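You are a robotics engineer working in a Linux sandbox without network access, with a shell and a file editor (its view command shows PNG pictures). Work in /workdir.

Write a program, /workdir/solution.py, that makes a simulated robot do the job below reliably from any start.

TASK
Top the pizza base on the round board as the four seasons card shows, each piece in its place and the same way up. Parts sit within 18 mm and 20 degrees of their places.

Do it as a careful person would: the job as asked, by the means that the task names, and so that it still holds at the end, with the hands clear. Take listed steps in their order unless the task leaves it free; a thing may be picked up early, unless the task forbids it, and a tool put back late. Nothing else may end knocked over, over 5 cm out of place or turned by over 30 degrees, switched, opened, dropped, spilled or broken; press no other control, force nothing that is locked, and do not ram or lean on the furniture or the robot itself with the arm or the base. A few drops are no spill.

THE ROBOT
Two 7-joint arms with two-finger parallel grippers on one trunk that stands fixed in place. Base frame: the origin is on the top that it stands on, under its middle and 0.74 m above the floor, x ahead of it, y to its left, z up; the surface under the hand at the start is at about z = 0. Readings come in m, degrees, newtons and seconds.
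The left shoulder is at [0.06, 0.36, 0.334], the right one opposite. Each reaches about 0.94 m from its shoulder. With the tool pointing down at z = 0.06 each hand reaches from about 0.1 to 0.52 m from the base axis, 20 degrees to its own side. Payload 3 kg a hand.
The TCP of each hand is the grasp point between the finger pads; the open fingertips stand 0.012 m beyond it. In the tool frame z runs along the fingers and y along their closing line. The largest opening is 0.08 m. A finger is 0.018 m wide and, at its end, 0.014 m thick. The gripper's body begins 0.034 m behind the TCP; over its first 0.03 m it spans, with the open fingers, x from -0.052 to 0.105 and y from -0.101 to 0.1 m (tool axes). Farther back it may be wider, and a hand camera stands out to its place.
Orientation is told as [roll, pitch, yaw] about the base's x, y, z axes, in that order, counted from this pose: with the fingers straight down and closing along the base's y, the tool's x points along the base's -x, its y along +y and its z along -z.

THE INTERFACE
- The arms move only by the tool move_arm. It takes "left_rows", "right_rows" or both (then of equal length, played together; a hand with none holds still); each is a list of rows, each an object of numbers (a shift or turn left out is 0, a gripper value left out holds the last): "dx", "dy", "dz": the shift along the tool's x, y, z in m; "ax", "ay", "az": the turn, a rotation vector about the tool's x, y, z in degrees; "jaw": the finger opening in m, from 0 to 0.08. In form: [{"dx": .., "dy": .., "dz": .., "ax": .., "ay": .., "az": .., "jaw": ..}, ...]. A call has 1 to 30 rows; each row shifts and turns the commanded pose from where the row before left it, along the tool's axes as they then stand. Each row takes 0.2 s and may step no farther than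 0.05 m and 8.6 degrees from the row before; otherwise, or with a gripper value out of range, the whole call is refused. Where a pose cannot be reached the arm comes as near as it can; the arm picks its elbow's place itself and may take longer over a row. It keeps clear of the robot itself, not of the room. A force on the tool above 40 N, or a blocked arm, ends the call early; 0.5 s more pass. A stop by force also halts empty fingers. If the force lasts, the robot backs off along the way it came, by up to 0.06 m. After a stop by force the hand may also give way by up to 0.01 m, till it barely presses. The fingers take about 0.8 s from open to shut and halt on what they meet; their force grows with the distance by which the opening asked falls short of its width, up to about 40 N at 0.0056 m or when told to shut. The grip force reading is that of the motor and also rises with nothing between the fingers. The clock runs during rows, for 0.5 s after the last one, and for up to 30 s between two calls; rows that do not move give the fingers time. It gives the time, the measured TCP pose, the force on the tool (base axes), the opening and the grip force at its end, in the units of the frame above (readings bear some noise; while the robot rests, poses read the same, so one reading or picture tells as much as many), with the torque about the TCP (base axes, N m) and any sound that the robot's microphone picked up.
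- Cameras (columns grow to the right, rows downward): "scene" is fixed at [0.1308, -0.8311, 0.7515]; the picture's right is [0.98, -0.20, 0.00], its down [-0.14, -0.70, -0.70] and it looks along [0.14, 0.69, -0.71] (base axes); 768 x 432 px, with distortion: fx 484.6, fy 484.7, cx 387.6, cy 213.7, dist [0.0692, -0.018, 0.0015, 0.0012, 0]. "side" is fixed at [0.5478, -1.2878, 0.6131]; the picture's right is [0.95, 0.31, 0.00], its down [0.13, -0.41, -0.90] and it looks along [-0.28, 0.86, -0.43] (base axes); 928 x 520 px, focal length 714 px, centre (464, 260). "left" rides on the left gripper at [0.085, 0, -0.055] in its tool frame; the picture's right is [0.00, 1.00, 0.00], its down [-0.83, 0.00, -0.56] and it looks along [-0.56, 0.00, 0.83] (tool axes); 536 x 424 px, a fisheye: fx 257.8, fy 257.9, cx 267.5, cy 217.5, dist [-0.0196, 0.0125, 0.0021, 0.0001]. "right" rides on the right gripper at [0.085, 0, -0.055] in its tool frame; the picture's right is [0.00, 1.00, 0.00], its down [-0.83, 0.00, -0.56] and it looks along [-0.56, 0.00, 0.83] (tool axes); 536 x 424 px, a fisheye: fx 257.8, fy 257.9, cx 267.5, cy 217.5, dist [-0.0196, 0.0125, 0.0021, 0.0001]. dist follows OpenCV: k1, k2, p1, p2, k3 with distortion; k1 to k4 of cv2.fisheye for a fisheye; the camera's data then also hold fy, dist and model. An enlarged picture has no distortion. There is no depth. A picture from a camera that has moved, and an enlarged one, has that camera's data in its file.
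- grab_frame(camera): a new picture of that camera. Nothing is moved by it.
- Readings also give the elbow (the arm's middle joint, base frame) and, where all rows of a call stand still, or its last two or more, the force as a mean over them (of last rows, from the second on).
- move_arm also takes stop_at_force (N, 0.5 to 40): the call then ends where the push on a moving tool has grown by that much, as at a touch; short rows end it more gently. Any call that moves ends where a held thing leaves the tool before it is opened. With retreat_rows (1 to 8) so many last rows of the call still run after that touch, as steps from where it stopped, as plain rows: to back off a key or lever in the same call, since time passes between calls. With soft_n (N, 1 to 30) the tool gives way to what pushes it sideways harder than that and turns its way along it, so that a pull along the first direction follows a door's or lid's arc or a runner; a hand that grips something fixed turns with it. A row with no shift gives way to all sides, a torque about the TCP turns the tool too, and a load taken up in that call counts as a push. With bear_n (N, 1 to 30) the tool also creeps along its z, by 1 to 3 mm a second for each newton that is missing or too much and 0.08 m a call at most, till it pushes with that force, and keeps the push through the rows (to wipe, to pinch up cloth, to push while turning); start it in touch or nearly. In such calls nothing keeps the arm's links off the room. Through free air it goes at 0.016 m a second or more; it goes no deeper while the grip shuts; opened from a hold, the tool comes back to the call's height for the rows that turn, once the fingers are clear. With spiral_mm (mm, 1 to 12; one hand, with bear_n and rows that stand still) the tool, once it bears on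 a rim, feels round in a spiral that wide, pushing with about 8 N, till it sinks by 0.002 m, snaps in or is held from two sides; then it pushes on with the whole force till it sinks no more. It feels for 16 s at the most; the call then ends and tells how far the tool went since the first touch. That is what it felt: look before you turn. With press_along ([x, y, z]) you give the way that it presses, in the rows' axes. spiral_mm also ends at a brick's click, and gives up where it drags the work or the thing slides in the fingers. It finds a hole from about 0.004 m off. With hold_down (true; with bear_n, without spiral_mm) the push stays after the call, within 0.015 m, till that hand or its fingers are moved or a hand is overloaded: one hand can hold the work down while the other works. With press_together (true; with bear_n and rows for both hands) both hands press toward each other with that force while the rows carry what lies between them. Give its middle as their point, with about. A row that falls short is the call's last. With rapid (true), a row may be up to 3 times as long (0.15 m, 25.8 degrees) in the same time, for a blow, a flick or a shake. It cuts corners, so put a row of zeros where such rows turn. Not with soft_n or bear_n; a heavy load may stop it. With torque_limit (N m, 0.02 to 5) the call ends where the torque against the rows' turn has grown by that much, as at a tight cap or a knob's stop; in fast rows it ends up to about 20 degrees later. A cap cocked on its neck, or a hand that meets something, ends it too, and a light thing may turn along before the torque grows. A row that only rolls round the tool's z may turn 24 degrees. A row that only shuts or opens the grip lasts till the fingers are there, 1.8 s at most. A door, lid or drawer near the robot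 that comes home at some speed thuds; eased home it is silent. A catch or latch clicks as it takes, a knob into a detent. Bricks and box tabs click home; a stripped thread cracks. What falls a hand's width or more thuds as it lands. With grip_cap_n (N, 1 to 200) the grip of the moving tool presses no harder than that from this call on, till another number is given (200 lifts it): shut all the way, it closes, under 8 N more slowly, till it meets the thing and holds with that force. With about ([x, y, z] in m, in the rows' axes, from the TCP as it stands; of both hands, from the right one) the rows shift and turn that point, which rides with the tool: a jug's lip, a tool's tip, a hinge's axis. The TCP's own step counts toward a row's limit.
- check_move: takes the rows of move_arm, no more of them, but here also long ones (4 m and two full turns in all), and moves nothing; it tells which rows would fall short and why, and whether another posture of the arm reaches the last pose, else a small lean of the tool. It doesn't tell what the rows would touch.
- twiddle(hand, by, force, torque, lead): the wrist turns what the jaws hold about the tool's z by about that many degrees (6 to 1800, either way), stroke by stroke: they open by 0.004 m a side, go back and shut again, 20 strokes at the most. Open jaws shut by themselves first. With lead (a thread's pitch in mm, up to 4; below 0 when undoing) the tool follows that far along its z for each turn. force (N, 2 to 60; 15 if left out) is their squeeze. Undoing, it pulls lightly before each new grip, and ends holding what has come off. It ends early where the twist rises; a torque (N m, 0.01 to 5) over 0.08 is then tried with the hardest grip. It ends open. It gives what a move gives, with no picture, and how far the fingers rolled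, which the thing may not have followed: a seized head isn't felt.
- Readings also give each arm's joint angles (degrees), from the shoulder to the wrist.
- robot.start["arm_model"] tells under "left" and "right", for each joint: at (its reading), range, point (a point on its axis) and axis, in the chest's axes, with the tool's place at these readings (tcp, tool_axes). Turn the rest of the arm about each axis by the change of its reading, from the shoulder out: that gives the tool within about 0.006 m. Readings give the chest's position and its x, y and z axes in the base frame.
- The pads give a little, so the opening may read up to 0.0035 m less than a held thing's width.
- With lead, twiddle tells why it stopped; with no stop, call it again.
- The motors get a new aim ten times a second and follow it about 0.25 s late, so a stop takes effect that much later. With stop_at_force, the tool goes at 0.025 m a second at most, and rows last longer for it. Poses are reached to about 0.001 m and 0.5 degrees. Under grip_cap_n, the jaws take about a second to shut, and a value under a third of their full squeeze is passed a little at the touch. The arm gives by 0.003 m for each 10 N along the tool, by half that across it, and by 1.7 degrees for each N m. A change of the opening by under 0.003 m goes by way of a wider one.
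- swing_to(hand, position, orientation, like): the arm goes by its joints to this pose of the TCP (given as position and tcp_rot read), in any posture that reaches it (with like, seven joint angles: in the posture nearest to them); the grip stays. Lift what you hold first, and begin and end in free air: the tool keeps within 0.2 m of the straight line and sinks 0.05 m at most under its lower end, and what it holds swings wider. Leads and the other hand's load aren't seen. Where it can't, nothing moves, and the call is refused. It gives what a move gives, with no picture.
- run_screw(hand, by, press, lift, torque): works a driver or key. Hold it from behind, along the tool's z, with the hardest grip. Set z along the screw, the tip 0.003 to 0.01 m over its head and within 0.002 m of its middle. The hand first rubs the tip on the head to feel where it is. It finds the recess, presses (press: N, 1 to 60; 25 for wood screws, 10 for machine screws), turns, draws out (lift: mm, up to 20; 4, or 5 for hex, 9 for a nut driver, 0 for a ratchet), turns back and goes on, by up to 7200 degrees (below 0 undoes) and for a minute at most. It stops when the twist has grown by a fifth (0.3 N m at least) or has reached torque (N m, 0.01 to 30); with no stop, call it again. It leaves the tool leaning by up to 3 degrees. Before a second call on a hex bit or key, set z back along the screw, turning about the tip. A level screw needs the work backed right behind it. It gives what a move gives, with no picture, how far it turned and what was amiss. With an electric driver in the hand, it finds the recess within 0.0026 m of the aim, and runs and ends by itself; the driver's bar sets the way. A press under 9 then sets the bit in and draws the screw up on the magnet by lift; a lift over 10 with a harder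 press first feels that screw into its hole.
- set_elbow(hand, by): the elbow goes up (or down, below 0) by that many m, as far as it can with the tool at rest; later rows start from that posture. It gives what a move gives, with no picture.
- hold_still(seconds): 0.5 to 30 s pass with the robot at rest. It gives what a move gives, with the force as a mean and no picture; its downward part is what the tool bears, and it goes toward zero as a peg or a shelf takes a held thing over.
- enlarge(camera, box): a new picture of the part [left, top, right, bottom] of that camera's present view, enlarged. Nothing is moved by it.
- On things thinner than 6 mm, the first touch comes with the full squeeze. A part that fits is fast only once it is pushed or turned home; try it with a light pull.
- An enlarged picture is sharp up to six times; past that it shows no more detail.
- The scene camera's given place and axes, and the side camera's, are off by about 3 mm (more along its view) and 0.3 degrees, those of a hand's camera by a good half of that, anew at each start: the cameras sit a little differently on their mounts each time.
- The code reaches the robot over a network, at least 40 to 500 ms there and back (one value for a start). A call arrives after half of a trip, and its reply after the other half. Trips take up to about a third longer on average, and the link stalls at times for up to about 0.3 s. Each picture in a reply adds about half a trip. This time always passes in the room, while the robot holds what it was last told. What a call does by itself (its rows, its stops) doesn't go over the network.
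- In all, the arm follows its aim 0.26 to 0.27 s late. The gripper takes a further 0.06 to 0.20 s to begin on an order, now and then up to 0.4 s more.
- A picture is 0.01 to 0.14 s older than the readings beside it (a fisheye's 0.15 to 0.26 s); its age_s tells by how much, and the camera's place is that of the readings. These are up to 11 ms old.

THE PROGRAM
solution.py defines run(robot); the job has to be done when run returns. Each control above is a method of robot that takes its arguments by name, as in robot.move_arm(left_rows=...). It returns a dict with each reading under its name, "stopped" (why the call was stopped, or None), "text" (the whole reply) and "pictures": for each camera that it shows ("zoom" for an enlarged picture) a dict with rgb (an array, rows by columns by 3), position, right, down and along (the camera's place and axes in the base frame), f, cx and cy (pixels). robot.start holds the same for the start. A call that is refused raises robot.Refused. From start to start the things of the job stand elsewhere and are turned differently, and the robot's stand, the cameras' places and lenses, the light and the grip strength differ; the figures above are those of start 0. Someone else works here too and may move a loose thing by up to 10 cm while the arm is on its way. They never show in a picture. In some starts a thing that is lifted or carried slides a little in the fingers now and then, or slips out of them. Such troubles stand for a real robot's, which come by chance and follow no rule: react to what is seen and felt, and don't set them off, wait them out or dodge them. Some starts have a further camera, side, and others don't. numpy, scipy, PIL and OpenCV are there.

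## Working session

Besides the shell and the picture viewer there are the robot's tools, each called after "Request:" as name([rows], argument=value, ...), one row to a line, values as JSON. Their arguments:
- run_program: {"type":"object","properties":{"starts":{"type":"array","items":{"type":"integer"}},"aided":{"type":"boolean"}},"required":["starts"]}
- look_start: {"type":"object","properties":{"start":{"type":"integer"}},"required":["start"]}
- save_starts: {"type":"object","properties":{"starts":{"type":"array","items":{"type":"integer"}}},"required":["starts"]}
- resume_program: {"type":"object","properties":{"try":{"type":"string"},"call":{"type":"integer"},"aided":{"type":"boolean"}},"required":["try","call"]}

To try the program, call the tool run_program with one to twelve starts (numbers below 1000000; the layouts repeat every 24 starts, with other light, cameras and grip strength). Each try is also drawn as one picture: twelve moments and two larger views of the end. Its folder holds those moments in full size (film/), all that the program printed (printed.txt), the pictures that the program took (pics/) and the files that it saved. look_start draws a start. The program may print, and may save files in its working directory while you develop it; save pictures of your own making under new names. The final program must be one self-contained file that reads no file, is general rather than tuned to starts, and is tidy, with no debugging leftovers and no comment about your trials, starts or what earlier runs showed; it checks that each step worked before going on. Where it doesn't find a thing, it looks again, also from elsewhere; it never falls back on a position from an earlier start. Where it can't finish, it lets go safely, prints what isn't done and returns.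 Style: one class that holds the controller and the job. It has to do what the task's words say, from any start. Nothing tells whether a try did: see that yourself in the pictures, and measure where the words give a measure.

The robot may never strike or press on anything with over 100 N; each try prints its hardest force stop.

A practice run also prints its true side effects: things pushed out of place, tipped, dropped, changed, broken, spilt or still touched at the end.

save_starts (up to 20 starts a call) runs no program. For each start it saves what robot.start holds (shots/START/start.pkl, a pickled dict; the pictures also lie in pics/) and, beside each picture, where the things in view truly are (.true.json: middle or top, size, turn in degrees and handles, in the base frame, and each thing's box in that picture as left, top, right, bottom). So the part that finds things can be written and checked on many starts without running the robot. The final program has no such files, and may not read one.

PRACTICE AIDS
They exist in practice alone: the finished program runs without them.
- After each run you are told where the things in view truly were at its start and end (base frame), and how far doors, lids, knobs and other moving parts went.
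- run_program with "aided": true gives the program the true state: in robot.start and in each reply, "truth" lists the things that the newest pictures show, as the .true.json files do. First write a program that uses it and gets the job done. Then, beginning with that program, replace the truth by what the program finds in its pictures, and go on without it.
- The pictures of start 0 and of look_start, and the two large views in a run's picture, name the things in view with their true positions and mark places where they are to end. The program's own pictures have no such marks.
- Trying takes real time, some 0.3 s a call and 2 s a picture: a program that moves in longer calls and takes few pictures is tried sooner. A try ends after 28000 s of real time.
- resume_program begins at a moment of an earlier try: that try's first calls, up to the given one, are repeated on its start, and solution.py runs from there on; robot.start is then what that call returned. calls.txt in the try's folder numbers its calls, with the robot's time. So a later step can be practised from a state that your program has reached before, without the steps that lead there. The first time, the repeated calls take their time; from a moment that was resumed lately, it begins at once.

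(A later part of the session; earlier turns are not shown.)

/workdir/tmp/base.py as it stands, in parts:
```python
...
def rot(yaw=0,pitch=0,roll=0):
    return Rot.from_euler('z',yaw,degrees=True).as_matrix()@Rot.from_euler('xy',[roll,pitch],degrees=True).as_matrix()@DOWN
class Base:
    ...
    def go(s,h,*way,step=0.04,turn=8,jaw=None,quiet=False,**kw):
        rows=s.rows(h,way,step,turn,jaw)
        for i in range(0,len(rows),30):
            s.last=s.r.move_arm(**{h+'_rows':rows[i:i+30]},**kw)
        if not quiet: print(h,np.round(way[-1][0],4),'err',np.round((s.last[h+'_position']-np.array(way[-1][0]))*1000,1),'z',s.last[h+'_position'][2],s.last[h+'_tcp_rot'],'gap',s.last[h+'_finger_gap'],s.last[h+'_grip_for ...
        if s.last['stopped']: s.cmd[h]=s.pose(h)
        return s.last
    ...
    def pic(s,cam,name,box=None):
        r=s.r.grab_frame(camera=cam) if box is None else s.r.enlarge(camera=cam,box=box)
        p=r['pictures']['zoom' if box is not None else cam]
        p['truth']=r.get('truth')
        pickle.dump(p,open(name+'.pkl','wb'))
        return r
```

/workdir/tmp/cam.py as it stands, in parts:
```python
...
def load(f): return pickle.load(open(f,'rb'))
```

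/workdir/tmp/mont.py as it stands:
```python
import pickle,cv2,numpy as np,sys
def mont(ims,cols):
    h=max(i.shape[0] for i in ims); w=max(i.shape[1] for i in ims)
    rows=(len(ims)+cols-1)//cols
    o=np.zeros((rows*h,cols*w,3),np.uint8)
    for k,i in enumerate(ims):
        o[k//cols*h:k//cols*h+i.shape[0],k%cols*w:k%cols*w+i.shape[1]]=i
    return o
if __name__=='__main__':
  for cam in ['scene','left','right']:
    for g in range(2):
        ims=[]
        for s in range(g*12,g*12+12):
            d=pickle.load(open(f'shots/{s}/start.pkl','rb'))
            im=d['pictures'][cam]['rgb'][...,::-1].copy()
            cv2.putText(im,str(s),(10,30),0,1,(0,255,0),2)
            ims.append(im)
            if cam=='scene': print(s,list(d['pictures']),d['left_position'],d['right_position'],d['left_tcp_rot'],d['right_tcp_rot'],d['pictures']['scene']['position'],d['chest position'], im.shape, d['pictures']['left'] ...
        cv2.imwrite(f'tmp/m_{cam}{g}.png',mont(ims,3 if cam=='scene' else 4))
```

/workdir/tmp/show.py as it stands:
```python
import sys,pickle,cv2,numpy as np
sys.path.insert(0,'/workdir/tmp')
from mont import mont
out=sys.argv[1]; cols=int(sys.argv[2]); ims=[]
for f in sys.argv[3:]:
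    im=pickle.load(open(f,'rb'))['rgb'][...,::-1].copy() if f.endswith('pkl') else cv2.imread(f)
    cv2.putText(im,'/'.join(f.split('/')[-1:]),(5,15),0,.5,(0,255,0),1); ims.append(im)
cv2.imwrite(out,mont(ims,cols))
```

```bash
cd /workdir; cat tmp/base.py > solution.py; cat >> solution.py <<'E'
def run(robot):
    b=Base(robot)
    q=dict(quiet=True)
    b.go('right',([0.33,-0.56,0.27],rot()),**q)
    b.go('left',([0.44,-0.08,0.32],rot(0,-38)),**q)
    b.pic('left','card1')
    b.go('left',([0.44,-0.20,0.29],rot(0,-38)),**q)
    b.pic('left','card2')
    b.go('left',([0.36,-0.18,0.20],rot(0,0)),**q)
    b.pic('left','pz')
    b.go('left',([0.33,0.07,0.20],rot(0,0)),**q)
    b.pic('left','trl')
    b.go('right',([0.36,-0.44,0.20],rot(0,0)),**q)
    b.pic('right','trr')
E
cat > tmp/runs.sh <<'E'
ls -d /workdir/runs/* | tail -$1
E
```

```text
(no output)
```

Request:
run_program(starts=[5,7,19,21], aided=true)

```text
start 5: the program ran to its end; ended at 11 s after 11 calls; force stops 0; side effects: none; picture: runs/006_start5/film.png
truly, at the start (base frame, m): mozzarella slice middle [0.264, -0.471, 0.015], turned -91.0 degrees; sausage slice middle [0.33, -0.471, 0.014], turned -54.0 degrees; sausage slice middle [0.396, -0.472, 0.014], turned -17.0 degrees; sausage slice middle [0.462, -0.473, 0.014], turned 20.0 degrees; mozzarella slice middle [0.25, 0.112, 0.015], turned -33.0 degrees; black olive middle [0.316, 0.108, 0.017], turned 4.0 degrees; black olive middle [0.382, 0.104, 0.017], turned 41.0 degrees; black olive middle [0.448, 0.1, 0.017], turned 78.0 degrees; mozzarella slice middle [0.243, 0.048, 0.015], turned 27.0 degrees; mushroom cap middle [0.309, 0.044, 0.016], turned 64.0 degrees; mushroom cap middle [0.375, 0.04, 0.016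], turned 101.0 degrees; mushroom cap middle [0.441, 0.037, 0.016], turned 138.0 degrees; mozzarella slice middle [0.268, -0.407, 0.015], turned 89.0 degrees; tomato half middle [0.334, -0.407, 0.016], turned 126.0 degrees; tomato half middle [0.4, -0.408, 0.016], turned 163.0 degrees; tomato half middle [0.466, -0.409, 0.016], turned -160.0 degrees
truly, at the end (base frame, m): mozzarella slice middle [0.264, -0.471, 0.015], turned -91.0 degrees; sausage slice middle [0.33, -0.471, 0.014], turned -54.0 degrees; sausage slice middle [0.396, -0.472, 0.014], turned -17.0 degrees; sausage slice middle [0.462, -0.473, 0.014], turned 20.0 degrees; mozzarella slice middle [0.25, 0.112, 0.015], turned -33.0 degrees; black olive middle [0.316, 0.108, 0.017], turned 4.0 degrees; black olive middle [0.382, 0.104, 0.017], turned 41.0 degrees; black olive middle [0.448, 0.1, 0.017], turned 78.0 degrees; mozzarella slice middle [0.243, 0.048, 0.015], turned 27.0 degrees; mushroom cap middle [0.309, 0.044, 0.016], turned 64.0 degrees; mushroom cap middle [0.375, 0.04, 0.016], turned 101.0 degrees; mushroom cap middle [0.441, 0.037, 0.016], turned 138.0 degrees; mozzarella slice middle [0.268, -0.407, 0.015], turned 89.0 degrees; tomato half middle [0.334, -0.407, 0.016], turned 126.0 degrees; tomato half middle [0.4, -0.408, 0.016], turned 163.0 degrees; tomato half middle [0.466, -0.409, 0.016], turned -160.0 degrees

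start 7: the program ran to its end; ended at 10 s after 11 calls; force stops 0; side effects: none; picture: runs/006_start7/film.png
truly, at the start (base frame, m): mozzarella slice middle [0.263, -0.48, 0.015], turned -91.0 degrees; sausage slice middle [0.329, -0.481, 0.014], turned -54.0 degrees; sausage slice middle [0.395, -0.482, 0.014], turned -17.0 degrees; sausage slice middle [0.461, -0.484, 0.014], turned 20.0 degrees; mozzarella slice middle [0.243, 0.086, 0.015], turned -28.0 degrees; black olive middle [0.309, 0.088, 0.017], turned 9.0 degrees; black olive middle [0.375, 0.09, 0.017], turned 46.0 degrees; black olive middle [0.441, 0.092, 0.017], turned 83.0 degrees; mozzarella slice middle [0.242, 0.022, 0.015], turned 32.0 degrees; mushroom cap middle [0.308, 0.024, 0.016], turned 69.0 degrees; mushroom cap middle [0.374, 0.026, 0.016], turned 106.0 degrees; mushroom cap middle [0.44, 0.028, 0.016], turned 143.0 degrees; mozzarella slice middle [0.267, -0.416, 0.015], turned 89.0 degrees; tomato half middle [0.333, -0.417, 0.016], turned 126.0 degrees; tomato half middle [0.399, -0.419, 0.016], turned 163.0 degrees; tomato half middle [0.465, -0.42, 0.016], turned -160.0 degrees
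truly, at the end (base frame, m): mozzarella slice middle [0.263, -0.48, 0.015], turned -91.0 degrees; sausage slice middle [0.329, -0.481, 0.014], turned -54.0 degrees; sausage slice middle [0.395, -0.482, 0.014], turned -17.0 degrees; sausage slice middle [0.461, -0.484, 0.014], turned 20.0 degrees; mozzarella slice middle [0.243, 0.086, 0.015], turned -28.0 degrees; black olive middle [0.309, 0.088, 0.017], turned 9.0 degrees; black olive middle [0.375, 0.09, 0.017], turned 46.0 degrees; black olive middle [0.441, 0.092, 0.017], turned 83.0 degrees; mozzarella slice middle [0.242, 0.022, 0.015], turned 32.0 degrees; mushroom cap middle [0.308, 0.024, 0.016], turned 69.0 degrees; mushroom cap middle [0.374, 0.026, 0.016], turned 106.0 degrees; mushroom cap middle [0.44, 0.028, 0.016], turned 143.0 degrees; mozzarella slice middle [0.267, -0.416, 0.015], turned 89.0 degrees; tomato half middle [0.333, -0.417, 0.016], turned 126.0 degrees; tomato half middle [0.399, -0.419, 0.016], turned 163.0 degrees; tomato half middle [0.465, -0.42, 0.016], turned -160.0 degrees

start 19: the program ran to its end; ended at 12 s after 11 calls; force stops 0; side effects: none; picture: runs/006_start19/film.png
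truly, at the start (base frame, m): mozzarella slice middle [0.243, -0.456, 0.015], turned -94.0 degrees; sausage slice middle [0.309, -0.461, 0.014], turned -57.0 degrees; sausage slice middle [0.375, -0.465, 0.014], turned -20.0 degrees; sausage slice middle [0.441, -0.469, 0.014], turned 17.0 degrees; mozzarella slice middle [0.25, 0.12, 0.015], turned -31.0 degrees; black olive middle [0.316, 0.119, 0.017], turned 6.0 degrees; black olive middle [0.382, 0.117, 0.017], turned 43.0 degrees; black olive middle [0.448, 0.116, 0.017], turned 80.0 degrees; mozzarella slice middle [0.246, 0.056, 0.015], turned 29.0 degrees; mushroom cap middle [0.312, 0.055, 0.016], turned 66.0 degrees; mushroom cap middle [0.378, 0.054, 0.016], turned 103.0 degrees; mushroom cap middle [0.444, 0.052, 0.016], turned 140.0 degrees; mozzarella slice middle [0.25, -0.393, 0.015], turned 86.0 degrees; tomato half middle [0.316, -0.397, 0.016], turned 123.0 degrees; tomato half middle [0.382, -0.401, 0.016], turned 160.0 degrees; tomato half middle [0.448, -0.405, 0.016], turned -163.0 degrees
truly, at the end (base frame, m): mozzarella slice middle [0.243, -0.456, 0.015], turned -94.0 degrees; sausage slice middle [0.309, -0.461, 0.014], turned -57.0 degrees; sausage slice middle [0.375, -0.465, 0.014], turned -20.0 degrees; sausage slice middle [0.441, -0.469, 0.014], turned 17.0 degrees; mozzarella slice middle [0.25, 0.12, 0.015], turned -31.0 degrees; black olive middle [0.316, 0.119, 0.017], turned 6.0 degrees; black olive middle [0.382, 0.117, 0.017], turned 43.0 degrees; black olive middle [0.448, 0.116, 0.017], turned 80.0 degrees; mozzarella slice middle [0.246, 0.056, 0.015], turned 29.0 degrees; mushroom cap middle [0.312, 0.055, 0.016], turned 66.0 degrees; mushroom cap middle [0.378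, 0.054, 0.016], turned 103.0 degrees; mushroom cap middle [0.444, 0.052, 0.016], turned 140.0 degrees; mozzarella slice middle [0.25, -0.393, 0.015], turned 86.0 degrees; tomato half middle [0.316, -0.397, 0.016], turned 123.0 degrees; tomato half middle [0.382, -0.401, 0.016], turned 160.0 degrees; tomato half middle [0.448, -0.405, 0.016], turned -163.0 degrees

start 21: the program ran to its end; ended at 12 s after 11 calls; force stops 0; side effects: none; picture: runs/006_start21/film.png
truly, at the start (base frame, m): mozzarella slice middle [0.262, -0.464, 0.015], turned -93.0 degrees; sausage slice middle [0.328, -0.468, 0.014], turned -56.0 degrees; sausage slice middle [0.394, -0.472, 0.014], turned -19.0 degrees; sausage slice middle [0.46, -0.476, 0.014], turned 18.0 degrees; mozzarella slice middle [0.276, 0.109, 0.015], turned -37.0 degrees; black olive middle [0.341, 0.101, 0.017], turned 0.0 degrees; black olive middle [0.407, 0.093, 0.017], turned 37.0 degrees; black olive middle [0.472, 0.086, 0.017], turned 74.0 degrees; mozzarella slice middle [0.265, 0.046, 0.015], turned 23.0 degrees; mushroom cap middle [0.331, 0.038, 0.016], turned 60.0 degrees; mushroom cap middle [0.396, 0.03, 0.016], turned 97.0 degrees; mushroom cap middle [0.462, 0.022, 0.016], turned 134.0 degrees; mozzarella slice middle [0.269, -0.4, 0.015], turned 87.0 degrees; tomato half middle [0.335, -0.404, 0.016], turned 124.0 degrees; tomato half middle [0.401, -0.408, 0.016], turned 161.0 degrees; tomato half middle [0.467, -0.412, 0.016], turned -162.0 degrees
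truly, at the end (base frame, m): mozzarella slice middle [0.262, -0.464, 0.015], turned -93.0 degrees; sausage slice middle [0.328, -0.468, 0.014], turned -56.0 degrees; sausage slice middle [0.394, -0.472, 0.014], turned -19.0 degrees; sausage slice middle [0.46, -0.476, 0.014], turned 18.0 degrees; mozzarella slice middle [0.276, 0.109, 0.015], turned -37.0 degrees; black olive middle [0.341, 0.101, 0.017], turned 0.0 degrees; black olive middle [0.407, 0.093, 0.017], turned 37.0 degrees; black olive middle [0.472, 0.086, 0.017], turned 74.0 degrees; mozzarella slice middle [0.265, 0.046, 0.015], turned 23.0 degrees; mushroom cap middle [0.331, 0.038, 0.016], turned 60.0 degrees; mushroom cap middle [0.396, 0.03, 0.016], turned 97.0 degrees; mushroom cap middle [0.462, 0.022, 0.016], turned 134.0 degrees; mozzarella slice middle [0.269, -0.4, 0.015], turned 87.0 degrees; tomato half middle [0.335, -0.404, 0.016], turned 124.0 degrees; tomato half middle [0.401, -0.408, 0.016], turned 161.0 degrees; tomato half middle [0.467, -0.412, 0.016], turned -162.0 degrees
```

```bash
cd /workdir; L=""; for d in $(sh tmp/runs.sh 4); do L="$L $d/card1.pkl $d/pz.pkl $d/trl.pkl $d/trr.pkl"; done; python3 tmp/show.py tmp/a.png 4 $L; python3 -c "
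import cv2
im=cv2.imread('tmp/a.png'); cv2.imwrite('tmp/a.png',cv2.resize(im,None,fx=.75,fy=.75,interpolation=cv2.INTER_AREA))"; sh tmp/runs.sh 4
```

```text
/workdir/runs/006_start19
/workdir/runs/006_start21
/workdir/runs/006_start5
/workdir/runs/006_start7
```

View /workdir/tmp/a.png

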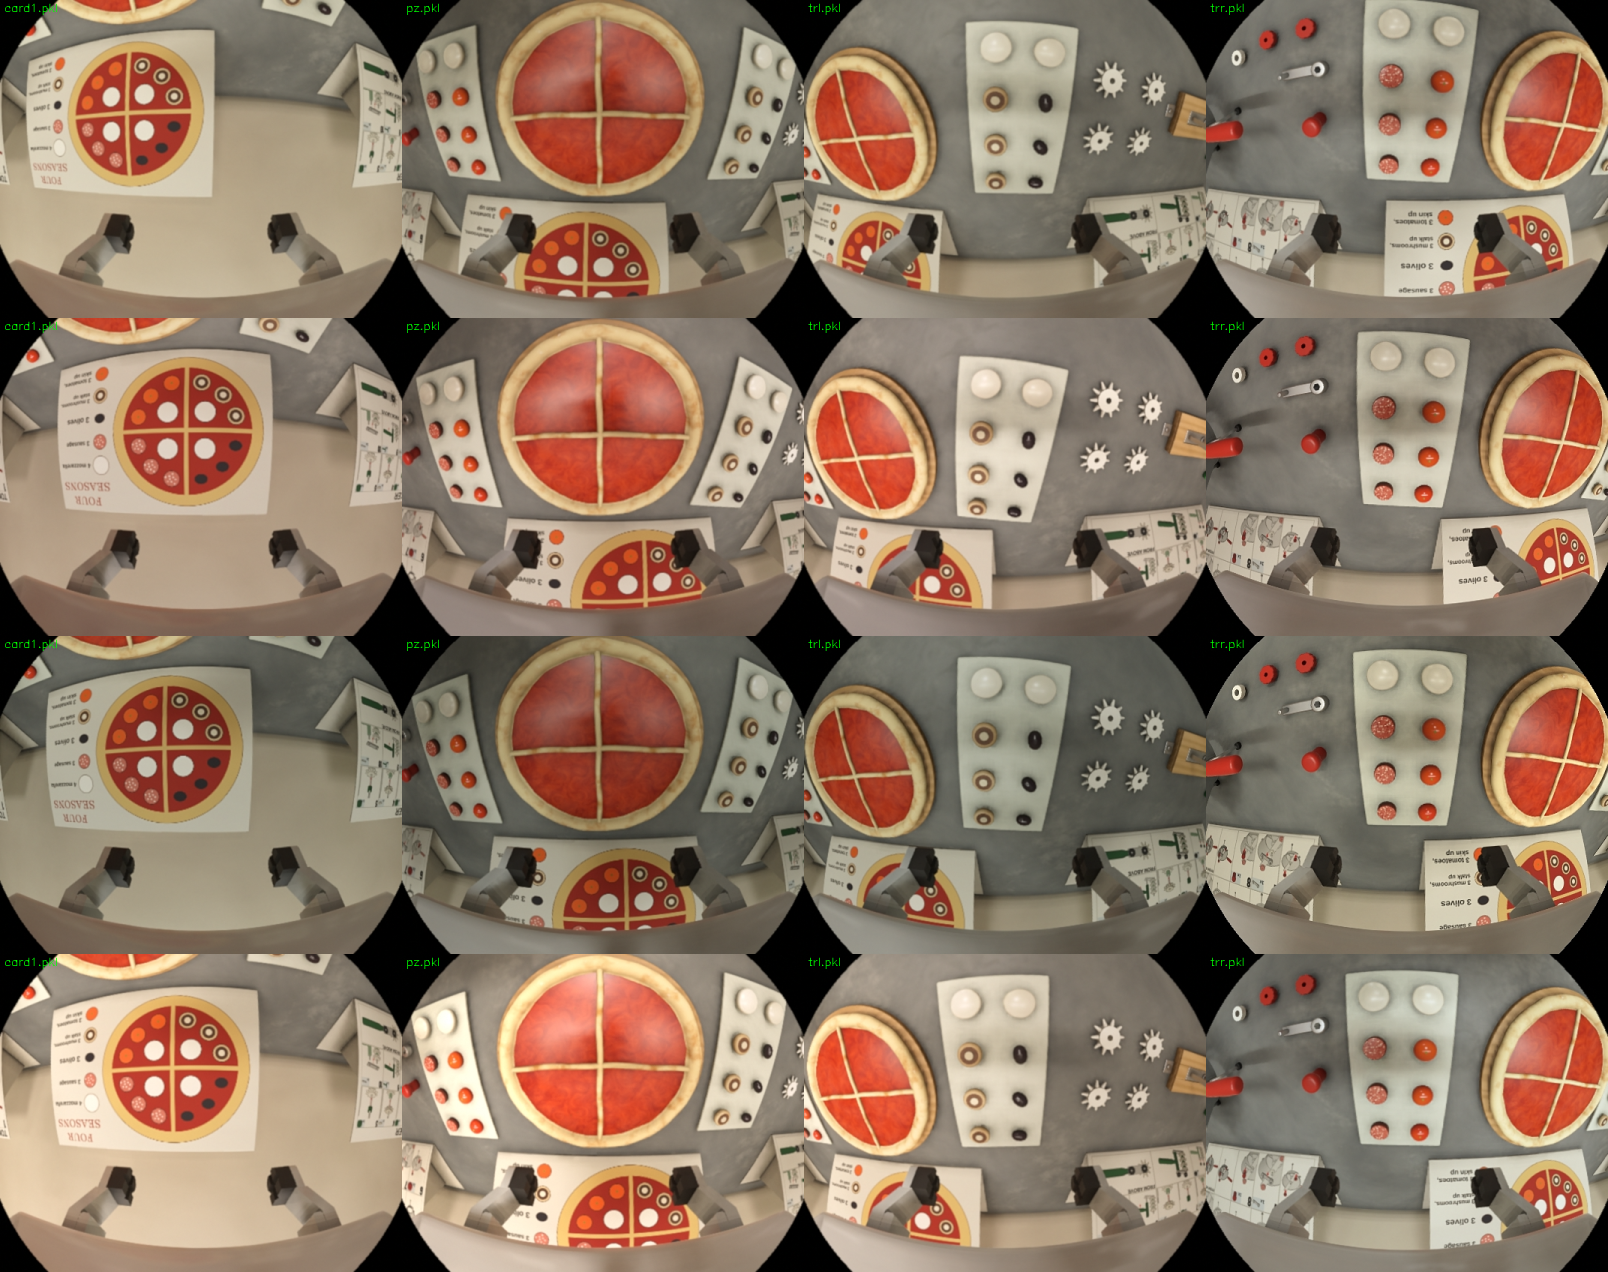

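```bash
cd /workdir; mkdir -p src; cat > src/a_head.py <<'E'
"""Top a pizza base as the card behind it shows.

Lengths are in metres and angles in degrees, in the robot's base frame.
"""
from types import SimpleNamespace as Record

import cv2
import numpy as np
from scipy.optimize import least_squares
from scipy.spatial.transform import Rotation


class PizzaTopper:
    """Reads the card, finds the pizza and the toppings, and lays them one by one."""

    # The toppings, in the card's order: half length, half width, height, and how far
    # above its foot the fingertips may still hold one.
    KINDS = {
        "mozzarella": Record(long=0.0185, short=0.0185, height=0.013, hold=0.005),
        "sausage": Record(long=0.015, short=0.015, height=0.012, hold=0.006),
        "olive": Record(long=0.0125, short=0.0095, height=0.018, hold=0.006),
        "mushroom": Record(long=0.016, short=0.016, height=0.016, hold=0.006),
        "tomato": Record(long=0.015, short=0.015, height=0.017, hold=0.004),
    }

    # The pizza on its board, and the trays.
    SAUCE_RADIUS, RIM_FOOT, RIM_RADIUS, BOARD_RADIUS = 0.115, 0.112, 0.140, 0.150
    STRIP_HALF_WIDTH = 0.004
    TRAY_Z, BOARD_Z, SAUCE_Z, STRIP_Z, RIM_Z = 0.008, 0.012, 0.020, 0.0255, 0.0315

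    # The hand: fingertips beyond the TCP, a finger's section, and the camera's offset.
    TIP, FINGER_WIDTH, FINGER_THICKNESS = 0.012, 0.018, 0.014
    CAMERA_BACK, CAMERA_UP = 0.085, 0.055
    # The lower outline of the gripper's body and its camera: ahead, left, above the TCP.
    BODY = np.array([(x, y, 0.034) for x in (-0.03, 0.03) for y in (-0.102, -0.05, 0.05, 0.102)]
                    + [(x, y, 0.034) for x in (-0.105, -0.07, 0.052) for y in (-0.025, 0.025)])
    SHOULDERS = {"left": np.array([0.06, 0.36]), "right": np.array([0.06, -0.36])}
    # The robot's own uprights, the two arm bases and the stand between them: x, y, radius.
    UPRIGHTS = np.array([(0.06, 0.36, 0.075), (0.06, -0.36, 0.075), (0.03, 0.0, 0.06)])

    CARRY_Z, CLOSE_LOOK_Z, WIDE_LOOK_Z, PARK_Z = 0.072, 0.12, 0.20, 0.27
    GRIP_FORCE = 8
    GOOD_SHIFT, GOOD_TURN = 0.009, 12     # a piece that lies worse than this is laid again
    TRIES_PER_PLACE = 6

    class Setback(Exception):
        """A step did not work; the job can go on after a new look."""

    def __init__(self, robot):
        self.robot = robot
        self.state = robot.start
        self.aim = {hand: self.measured_pose(hand) for hand in self.SHOULDERS}
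        self.pizza = None       # middle, and the turn of the strip that points to the card
        self.card = None        # a point on its face, and the face's normal
        self.places = []
        self.pieces = []
        self.held = None

E
cat > src/b_geom.py <<'E'
    # ------------------------------------------------------------------ geometry

    @staticmethod
    def turn(angle):
        c, s = np.cos(np.radians(angle)), np.sin(np.radians(angle))
        return np.array([[c, -s], [s, c]])

    @staticmethod
    def wrap(angle, period=180):
        return (angle + period / 2) % period - period / 2

    @staticmethod
    def at_height(xy, z):
        xy = np.asarray(xy, float)
        return np.concatenate([xy, np.broadcast_to(z, xy.shape[:-1])[..., None]], -1)

    @staticmethod
    def tool_axes(yaw, pitch=0.0, roll=0.0):
        turned = Rotation.from_euler("xyz", [roll, pitch, yaw], degrees=True)
        return turned.as_matrix() @ np.diag([-1.0, 1.0, -1.0])

    @staticmethod
    def camera_axes(picture):
        return np.array([picture["right"], picture["down"], picture["along"]], float)

    def project(self, picture, points):
        """The pixels of these points, and whether each is in clear view."""
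        x, y, z = np.moveaxis((points - picture["position"]) @ self.camera_axes(picture).T, -1, 0)
        seen = z > 0.01
        z = np.maximum(z, 0.01)
        a, b = x / z, y / z
        k = picture.get("dist")
        if picture.get("model") == "fisheye":
            r = np.hypot(a, b) + 1e-9
            t = np.arctan(r)
            seen &= (t < 1.05) & (b < picture.get("finger_line", 0.22))
            scale = t * np.polyval([k[3], k[2], k[1], k[0], 1], t * t) / r
            a, b = a * scale, b * scale
        elif k is not None:
            r2 = a * a + b * b
            seen &= r2 < 1.5
            scale = np.polyval([k[4], k[1], k[0], 1], r2)
            a, b = (a * scale + 2 * k[2] * a * b + k[3] * (r2 + 2 * a * a),
                    b * scale + 2 * k[3] * a * b + k[2] * (r2 + 2 * b * b))
        u, v = picture["f"] * a + picture["cx"], picture.get("fy", picture["f"]) * b + picture["cy"]
        rows, columns = picture["rgb"].shape[:2]
        seen &= (u >= 1) & (u < columns - 2) & (v >= 1) & (v < rows - 2)
        return u.astype(np.float32), v.astype(np.float32), seen

    def sample(self, picture, points):
        """The colours at a two-dimensional array of points, and whether each is in view."""
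        u, v, seen = self.project(picture, points)
        colours = cv2.remap(picture["rgb"].astype(np.float32), u, v, cv2.INTER_LINEAR,
                            borderMode=cv2.BORDER_REPLICATE)
        return colours, seen

    @staticmethod
    def grid(x_range, y_range, step):
        return np.stack(np.meshgrid(np.arange(*x_range, step), np.arange(*y_range, step), indexing="ij"), -1)

    @staticmethod
    def tones(colours):
        """Redness, yellowness and lightness, as logarithms, so that shade changes only the last."""
        r, g, b = np.moveaxis(np.log(colours + 8.0), -1, 0)
        return np.stack([r - g, g - b, (r + g) / 2], -1)

    @staticmethod
    def nearest_point(origins, directions):
        """Where these rays come closest to each other."""
        across = [np.eye(3) - np.outer(d, d) / (d @ d) for d in directions]
        return np.linalg.solve(sum(across), sum(m @ o for m, o in zip(across, origins)))

E
cat > src/c_pizza.py <<'E'
    # ------------------------------------------------------------------ seeing the pizza

    def spot_pizza(self, picture):
        """Search a whole picture for a red disc with a pale rim and a cross of dough."""
        step = 0.004
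        ground = self.grid((0.0, 0.72), (-0.8, 0.8), step)
        colours, seen = self.sample(picture, self.at_height(ground, self.SAUCE_Z))
        red = ((self.tones(colours)[..., 0] > 0.45) & seen).astype(np.float32)
        radius = np.linalg.norm(self.grid((-0.14, 0.142), (-0.14, 0.142), step), axis=-1)
        disc, ring = radius < 0.108, (radius > 0.122) & (radius < 0.14)
        fit = cv2.filter2D(red, -1, (disc / disc.sum() - ring / ring.sum()).astype(np.float32),
                           borderType=cv2.BORDER_CONSTANT)
        for _ in range(3):
            best = np.unravel_index(fit.argmax(), fit.shape)
            if fit[best] < 0.3:
                break
            for angle in sorted(range(-40, 50, 10), key=abs):
                pizza = self.fit_cross(picture, Record(xy=ground[best], angle=angle))
                if pizza and pizza.support >= 32 and np.linalg.norm(pizza.xy - ground[best]) < 0.02:
                    return pizza
            fit[np.linalg.norm(ground - ground[best], axis=-1) < 0.1] = 0
        return None

    def fit_cross(self, picture, guess):
        """Refine the pizza's pose on its dough strips; None if they are not near the guess."""
        xy, angle = np.array(guess.xy, float), float(guess.angle)
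        along = np.tile(np.r_[-0.102:-0.011:0.005, 0.012:0.103:0.005], 2)
        across = np.arange(-0.020, 0.0201, 0.0005)
        flank = 14
        second = np.arange(len(along)) >= len(along) // 2
        for tolerance in (0.006, 0.003, 0.002):
            ahead, left = self.turn(angle).T
            way = np.where(second[:, None], left, ahead)
            side = np.where(second[:, None], -ahead, left)
            points = xy + (along[:, None] * way)[:, None] + across[:, None] * side[:, None]
            colours, seen = self.sample(picture, self.at_height(points, self.STRIP_Z - 0.002))
            redness = cv2.blur(self.tones(colours)[..., 0], (7, 1))
            before, middle, after = redness[:, :-2 * flank], redness[:, flank:-flank], redness[:, 2 * flank:]
            ridge = np.minimum(before, after) - middle
            ridge[(middle > 0.55) | ~seen[:, :-2 * flank] | ~seen[:, 2 * flank:]] = 0
            found = ridge.max(1) > 0.15
            weight = np.maximum(ridge - 0.6 * ridge.max(1, keepdims=True), 0) + 1e-9
            offset = weight @ across[flank:-flank] / weight.sum(1)
            if min(found[second].sum(), found[~second].sum()) < 6:
                return None
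            model = np.c_[side, along][found]
            fit = least_squares(lambda p: model @ p - offset[found], np.zeros(3), jac=lambda p: model,
                                loss="cauchy", f_scale=tolerance / 2)
            xy, angle = xy + fit.x[:2], angle + np.degrees(fit.x[2])
            found[found] = np.abs(fit.fun) < tolerance
        if min(found[second].sum(), found[~second].sum()) < 6:
            return None
        return Record(xy=xy, angle=angle, support=int(found.sum()))

E
cat > src/d_card.py <<'E'
    # ------------------------------------------------------------------ seeing the card

    def spot_drawing(self, picture):
        """Find the card's pizza drawing. Gives a function from the drawing's coordinates
        (right and up, in radii of its sauce) to the directions in which they are seen."""
        step = 1 / 300
        plane = self.grid((-1.1, 0.4), (-1.2, 1.2), step)[..., ::-1]
        axes = self.camera_axes(picture)
        colours, seen = self.sample(picture, picture["position"] + self.at_height(plane, 1.0) @ axes)
        red = ((self.tones(colours)[..., 0] > 0.55) & seen).astype(np.uint8)
        count, discs, stats, _ = cv2.connectedComponentsWithStats(
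            cv2.morphologyEx(red, cv2.MORPH_CLOSE, np.ones((17, 17), np.uint8)))
        for label in 1 + np.argsort(-stats[1:, cv2.CC_STAT_AREA])[:3]:
            outlines = cv2.findContours(red * (discs == label), cv2.RETR_EXTERNAL, cv2.CHAIN_APPROX_NONE)[0]
            quarters = [o[:, 0] for o in sorted(outlines, key=cv2.contourArea)[-4:] if cv2.contourArea(o) > 1200]
            if len(quarters) < 4:
                continue
            quarters = [plane[q[:, 1], q[:, 0]] for q in quarters]
            middles = np.array([q.mean(0) for q in quarters])
            sight = self.at_height(middles.mean(0), 1.0) @ axes
            if sight[2] < 0:
                landing = picture["position"] + sight * (self.SAUCE_Z - picture["position"][2]) / sight[2]
                if np.linalg.norm(landing[:2] - self.pizza.xy) < self.SAUCE_RADIUS:
                    continue
            # The hand camera shows the card upside down.
            signs = np.sign(middles - middles.mean(0)) * (-1, 1)
            if len({tuple(s) for s in signs}) < 4:
                continue
            first = cv2.getPerspectiveTransform(np.float32(middles), np.float32(signs * 0.44))
            outline = self.at_height(np.concatenate(quarters), 1.0)

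            def misfit(p):
                mapped = outline @ np.append(p, 1).reshape(3, 3).T
                mapped = mapped[:, :2] / mapped[:, 2:]
                return np.minimum(1 - np.linalg.norm(mapped, axis=1), np.abs(mapped).min(1) - 0.035)

            fit = least_squares(misfit, first.ravel()[:8], loss="soft_l1", f_scale=0.01)
            if np.mean(np.abs(fit.fun) < 0.025) > 0.85:
                back = np.linalg.inv(np.append(fit.x, 1).reshape(3, 3))
                return lambda points: self.at_height(points, 1.0) @ back.T @ axes
        return None

    def read_drawing(self, picture, sight):
        """The toppings drawn on the card: kind, place (up and left, in radii) and direction."""
        step = 0.01
        sheet = self.grid((-1.0, 1.001), (-1.0, 1.001), step)
        directions = sight(sheet)
        directions /= np.linalg.norm(directions, axis=-1, keepdims=True)
        colours, seen = self.sample(picture, picture["position"] + directions)
        inside = (np.linalg.norm(sheet, axis=-1) < 0.96) & (np.abs(sheet).min(-1) > 0.07)
        if not seen[inside].all():
            return []
        tones = self.tones(colours)
        sauce = np.median(tones[inside], axis=0)
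        drawn = (np.linalg.norm((tones - sauce)[..., :2], axis=-1) > 0.33 * sauce[0]) & inside
        drawn = cv2.morphologyEx(drawn.astype(np.uint8), cv2.MORPH_OPEN, np.ones((7, 7), np.uint8))
        count, labels = cv2.connectedComponents(drawn)
        marks = []
        for label in range(1, count):
            points, shade = sheet[labels == label], tones[labels == label]
            size = np.sqrt(len(points) / np.pi) * step
            if size < 0.06:
                continue
            middle = points.mean(0)
            radius = np.linalg.norm(points - middle, axis=1) / size
            redness, yellowness, lightness = np.median(shade[radius < 0.7], axis=0) - (0, sauce[1], sauce[2])
            ringed = shade[radius < 0.25, 2].mean() - shade[(radius > 0.4) & (radius < 0.6), 2].mean()
            if yellowness > 0.35 and redness > 0.45 * sauce[0]:
                kind = "tomato"
            elif ringed > 0.3:
                kind = "mushroom"
            elif lightness < -0.1:
                kind = "olive"
            else:
                kind = "sausage" if redness > 0.25 * sauce[0] else "mozzarella"
            right, up = np.linalg.eigh(np.cov(points.T))[1][:, 1]
            marks.append(Record(kind=kind, spot=np.array([middle[1], -middle[0]]),
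                                angle=np.degrees(np.arctan2(-right, up))))
        return marks

    @staticmethod
    def same_reading(first, second):
        return 0 < len(first) == len(second) and all(
            any(a.kind == b.kind and np.linalg.norm(a.spot - b.spot) < 0.04 for b in second) for a in first)

E
cat > tmp/t1.py <<'E'
import sys,glob,time; sys.path.insert(0,'tmp')
from cam import load
exec(''.join(open(f).read() for f in sorted(glob.glob('src/[a-d]_*.py'))))
J=PizzaTopper.__new__(PizzaTopper)
for s in range(24):
    P=load(f'shots/{s}/start.pkl')['pictures']; o=''
    t=time.time()
    for c in ('scene','side','left','right'):
        z=J.spot_pizza(P[c]); o+=' | '+(f'{z.xy[0]:.3f} {z.xy[1]:.3f} {z.angle:5.1f} {z.support}' if z else '-')
    print(s,o,'%.1f'%(time.time()-t))
for d in sorted(glob.glob('runs/006*')):
    J.pizza=J.spot_pizza(load(d+'/pz.pkl')); print(d,J.pizza)
    R=[]
    for n in ('card1','card2'):
        p=load(f'{d}/{n}.pkl'); g=J.spot_drawing(p); m=J.read_drawing(p,g); R.append((p,g,m))
    print(J.same_reading(R[0][2],R[1][2]),' '.join(f'{a.kind[:3]}{np.round(a.spot*115).astype(int)}'+(f'{a.angle:.0f}' if a.kind=='olive' else '') for a in m))
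    X=np.array([J.nearest_point([r[0]['position'] for r in R],[r[1](np.array(q)) for r in R]) for q in [(0,0),(1,0),(-1,0),(0,1),(0,-1)]])
    n=np.cross(X[1]-X[2],X[3]-X[4]); print(X[0].round(4),np.linalg.norm(X[1]-X[2]).round(4),np.linalg.norm(X[3]-X[4]).round(4),(n/np.linalg.norm(n)).round(3))
E
python3 tmp/t1.py
```

```text
0  | 0.359 -0.182  -0.0 76 | 0.358 -0.178  -0.2 76 | - | 0.354 -0.188  -0.1 76 0.1
1  | 0.352 -0.186   0.1 76 | 0.355 -0.178   0.1 75 | 0.356 -0.185  -0.1 69 | 0.357 -0.189   0.0 68 0.0
2  | 0.362 -0.192   0.0 76 | 0.357 -0.186   0.0 76 | 0.356 -0.184   0.1 60 | 0.356 -0.190  -0.2 76 0.0
3  | 0.360 -0.186   0.1 76 | 0.357 -0.187  -0.5 76 | - | 0.354 -0.189   0.3 71 0.1
4  | 0.350 -0.188  -0.5 76 | 0.362 -0.177  -0.2 76 | - | 0.357 -0.189  -0.1 76 0.1
5  | 0.358 -0.186  -0.1 76 | 0.358 -0.184  -0.0 76 | - | 0.355 -0.186  -0.1 76 0.1
6  | 0.358 -0.182  -0.1 76 | 0.354 -0.178   0.2 76 | - | 0.357 -0.191   0.1 76 0.1
7  | 0.357 -0.187   0.0 76 | 0.356 -0.179  -0.0 76 | 0.358 -0.184   0.2 52 | 0.359 -0.188  -0.1 76 0.1
8  | 0.366 -0.180   0.2 76 | 0.355 -0.184   0.2 76 | 0.357 -0.185   0.4 69 | 0.356 -0.186   0.0 76 0.0
9  | 0.359 -0.184  -0.1 76 | 0.358 -0.179   0.2 74 | 0.355 -0.185   0.2 41 | 0.357 -0.192   0.1 76 0.1
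10  | 0.356 -0.183   0.0 76 | 0.357 -0.179   0.1 76 | - | 0.356 -0.186   0.2 72 0.1
11  | 0.352 -0.187  -0.0 76 | 0.359 -0.180   0.1 73 | - | 0.359 -0.185   0.2 69 0.1
12  | 0.354 -0.178  -0.1 76 | 0.356 -0.184  -0.1 76 | - | 0.355 -0.186   0.3 65 0.1
13  | 0.356 -0.186  -0.0 76 | 0.356 -0.194   0.1 76 | - | 0.355 -0.183   0.1 73 0.1
14  | 0.358 -0.184   0.1 76 | 0.358 -0.174   0.2 73 | - | 0.358 -0.190   0.0 76 0.1
15  | 0.355 -0.189  -0.1 76 | 0.361 -0.188   0.1 74 | - | 0.356 -0.185  -0.3 74 0.1
16  | 0.358 -0.183   0.1 76 | 0.361 -0.175   0.3 73 | - | 0.358 -0.187   0.0 76 0.1
17  | 0.357 -0.184   0.2 76 | 0.355 -0.186   0.1 74 | - | 0.354 -0.188  -0.2 76 0.1
18  | 0.359 -0.182   0.0 76 | 0.361 -0.175  -0.0 76 | - | 0.357 -0.190   0.2 72 0.1
19  | 0.359 -0.187  -0.2 75 | 0.363 -0.183   0.0 76 | 0.358 -0.187   0.7 32 | 0.358 -0.187  -0.0 76 0.1
20  | 0.352 -0.190   0.2 75 | 0.361 -0.176   0.0 75 | - | 0.354 -0.188   0.3 68 0.1
21  | 0.360 -0.178   0.3 76 | 0.354 -0.177   0.3 76 | - | 0.360 -0.192   0.1 69 0.1
22  | 0.356 -0.182   0.2 76 | 0.356 -0.179   0.2 75 | - | 0.356 -0.185  -0.2 61 0.1
23  | 0.362 -0.180  -0.1 76 | 0.359 -0.188   0.2 76 | - | 0.356 -0.188  -0.1 76 0.1
runs/006_start19 namespace(xy=array([ 0.35824367, -0.18499095]), angle=np.float64(0.17961458443486886), support=76)
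True mus[-26  87] oli[26 87]-90 mus[-64  64] oli[64 64]91 moz[-33  33] moz[33 33] mus[-86  27] oli[86 26]-90 tom[-87 -26] moz[-33 -32] moz[ 32 -33] sau[ 87 -27] tom[-64 -64] sau[ 64 -64] tom[-27 -86] sau[ 26 -87]
[ 0.6097 -0.2125  0.1346] 0.2232 0.2232 [-0.871  0.025  0.491]
runs/006_start21 namespace(xy=array([ 0.35742382, -0.18283268]), angle=np.float64(-0.03326809166158016), support=76)
True mus[-27  87] oli[26 86]90 mus[-64  64] oli[64 64]89 moz[-33  33] moz[32 33] mus[-86  26] oli[86 26]88 tom[-86 -26] moz[-33 -33] moz[ 32 -33] sau[ 86 -27] tom[-63 -64] sau[ 64 -64] tom[-26 -86] sau[ 26 -87]
[ 0.6106 -0.1042  0.1333] 0.2237 0.2231 [-0.868  0.008  0.497]
runs/006_start5 namespace(xy=array([ 0.35522879, -0.18550974]), angle=np.float64(0.11312715042825086), support=76)
True mus[-26  87] oli[27 87]89 mus[-64  64] oli[64 64]86 moz[-32  33] moz[33 33] mus[-86  26] oli[86 26]91 tom[-86 -26] moz[-32 -33] moz[ 33 -33] sau[ 86 -27] tom[-64 -64] sau[ 64 -64] tom[-26 -86] sau[ 27 -87]
[ 0.6136 -0.1405  0.1332] 0.2227 0.2222 [-0.868  0.009  0.497]
runs/006_start7 namespace(xy=array([ 0.35471669, -0.18420522]), angle=np.float64(-0.10221448697878949), support=76)
True mus[-26  87] oli[26 86]93 mus[-64  64] oli[64 64]90 moz[-32  33] moz[33 33] mus[-86  26] oli[87 26]87 tom[-86 -26] moz[-32 -33] moz[ 33 -33] sau[ 86 -26] tom[-64 -64] sau[ 64 -64] tom[-26 -86] sau[ 27 -86]
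[ 0.6198 -0.1286  0.1309] 0.2271 0.2265 [-0.87   0.001  0.493]
```

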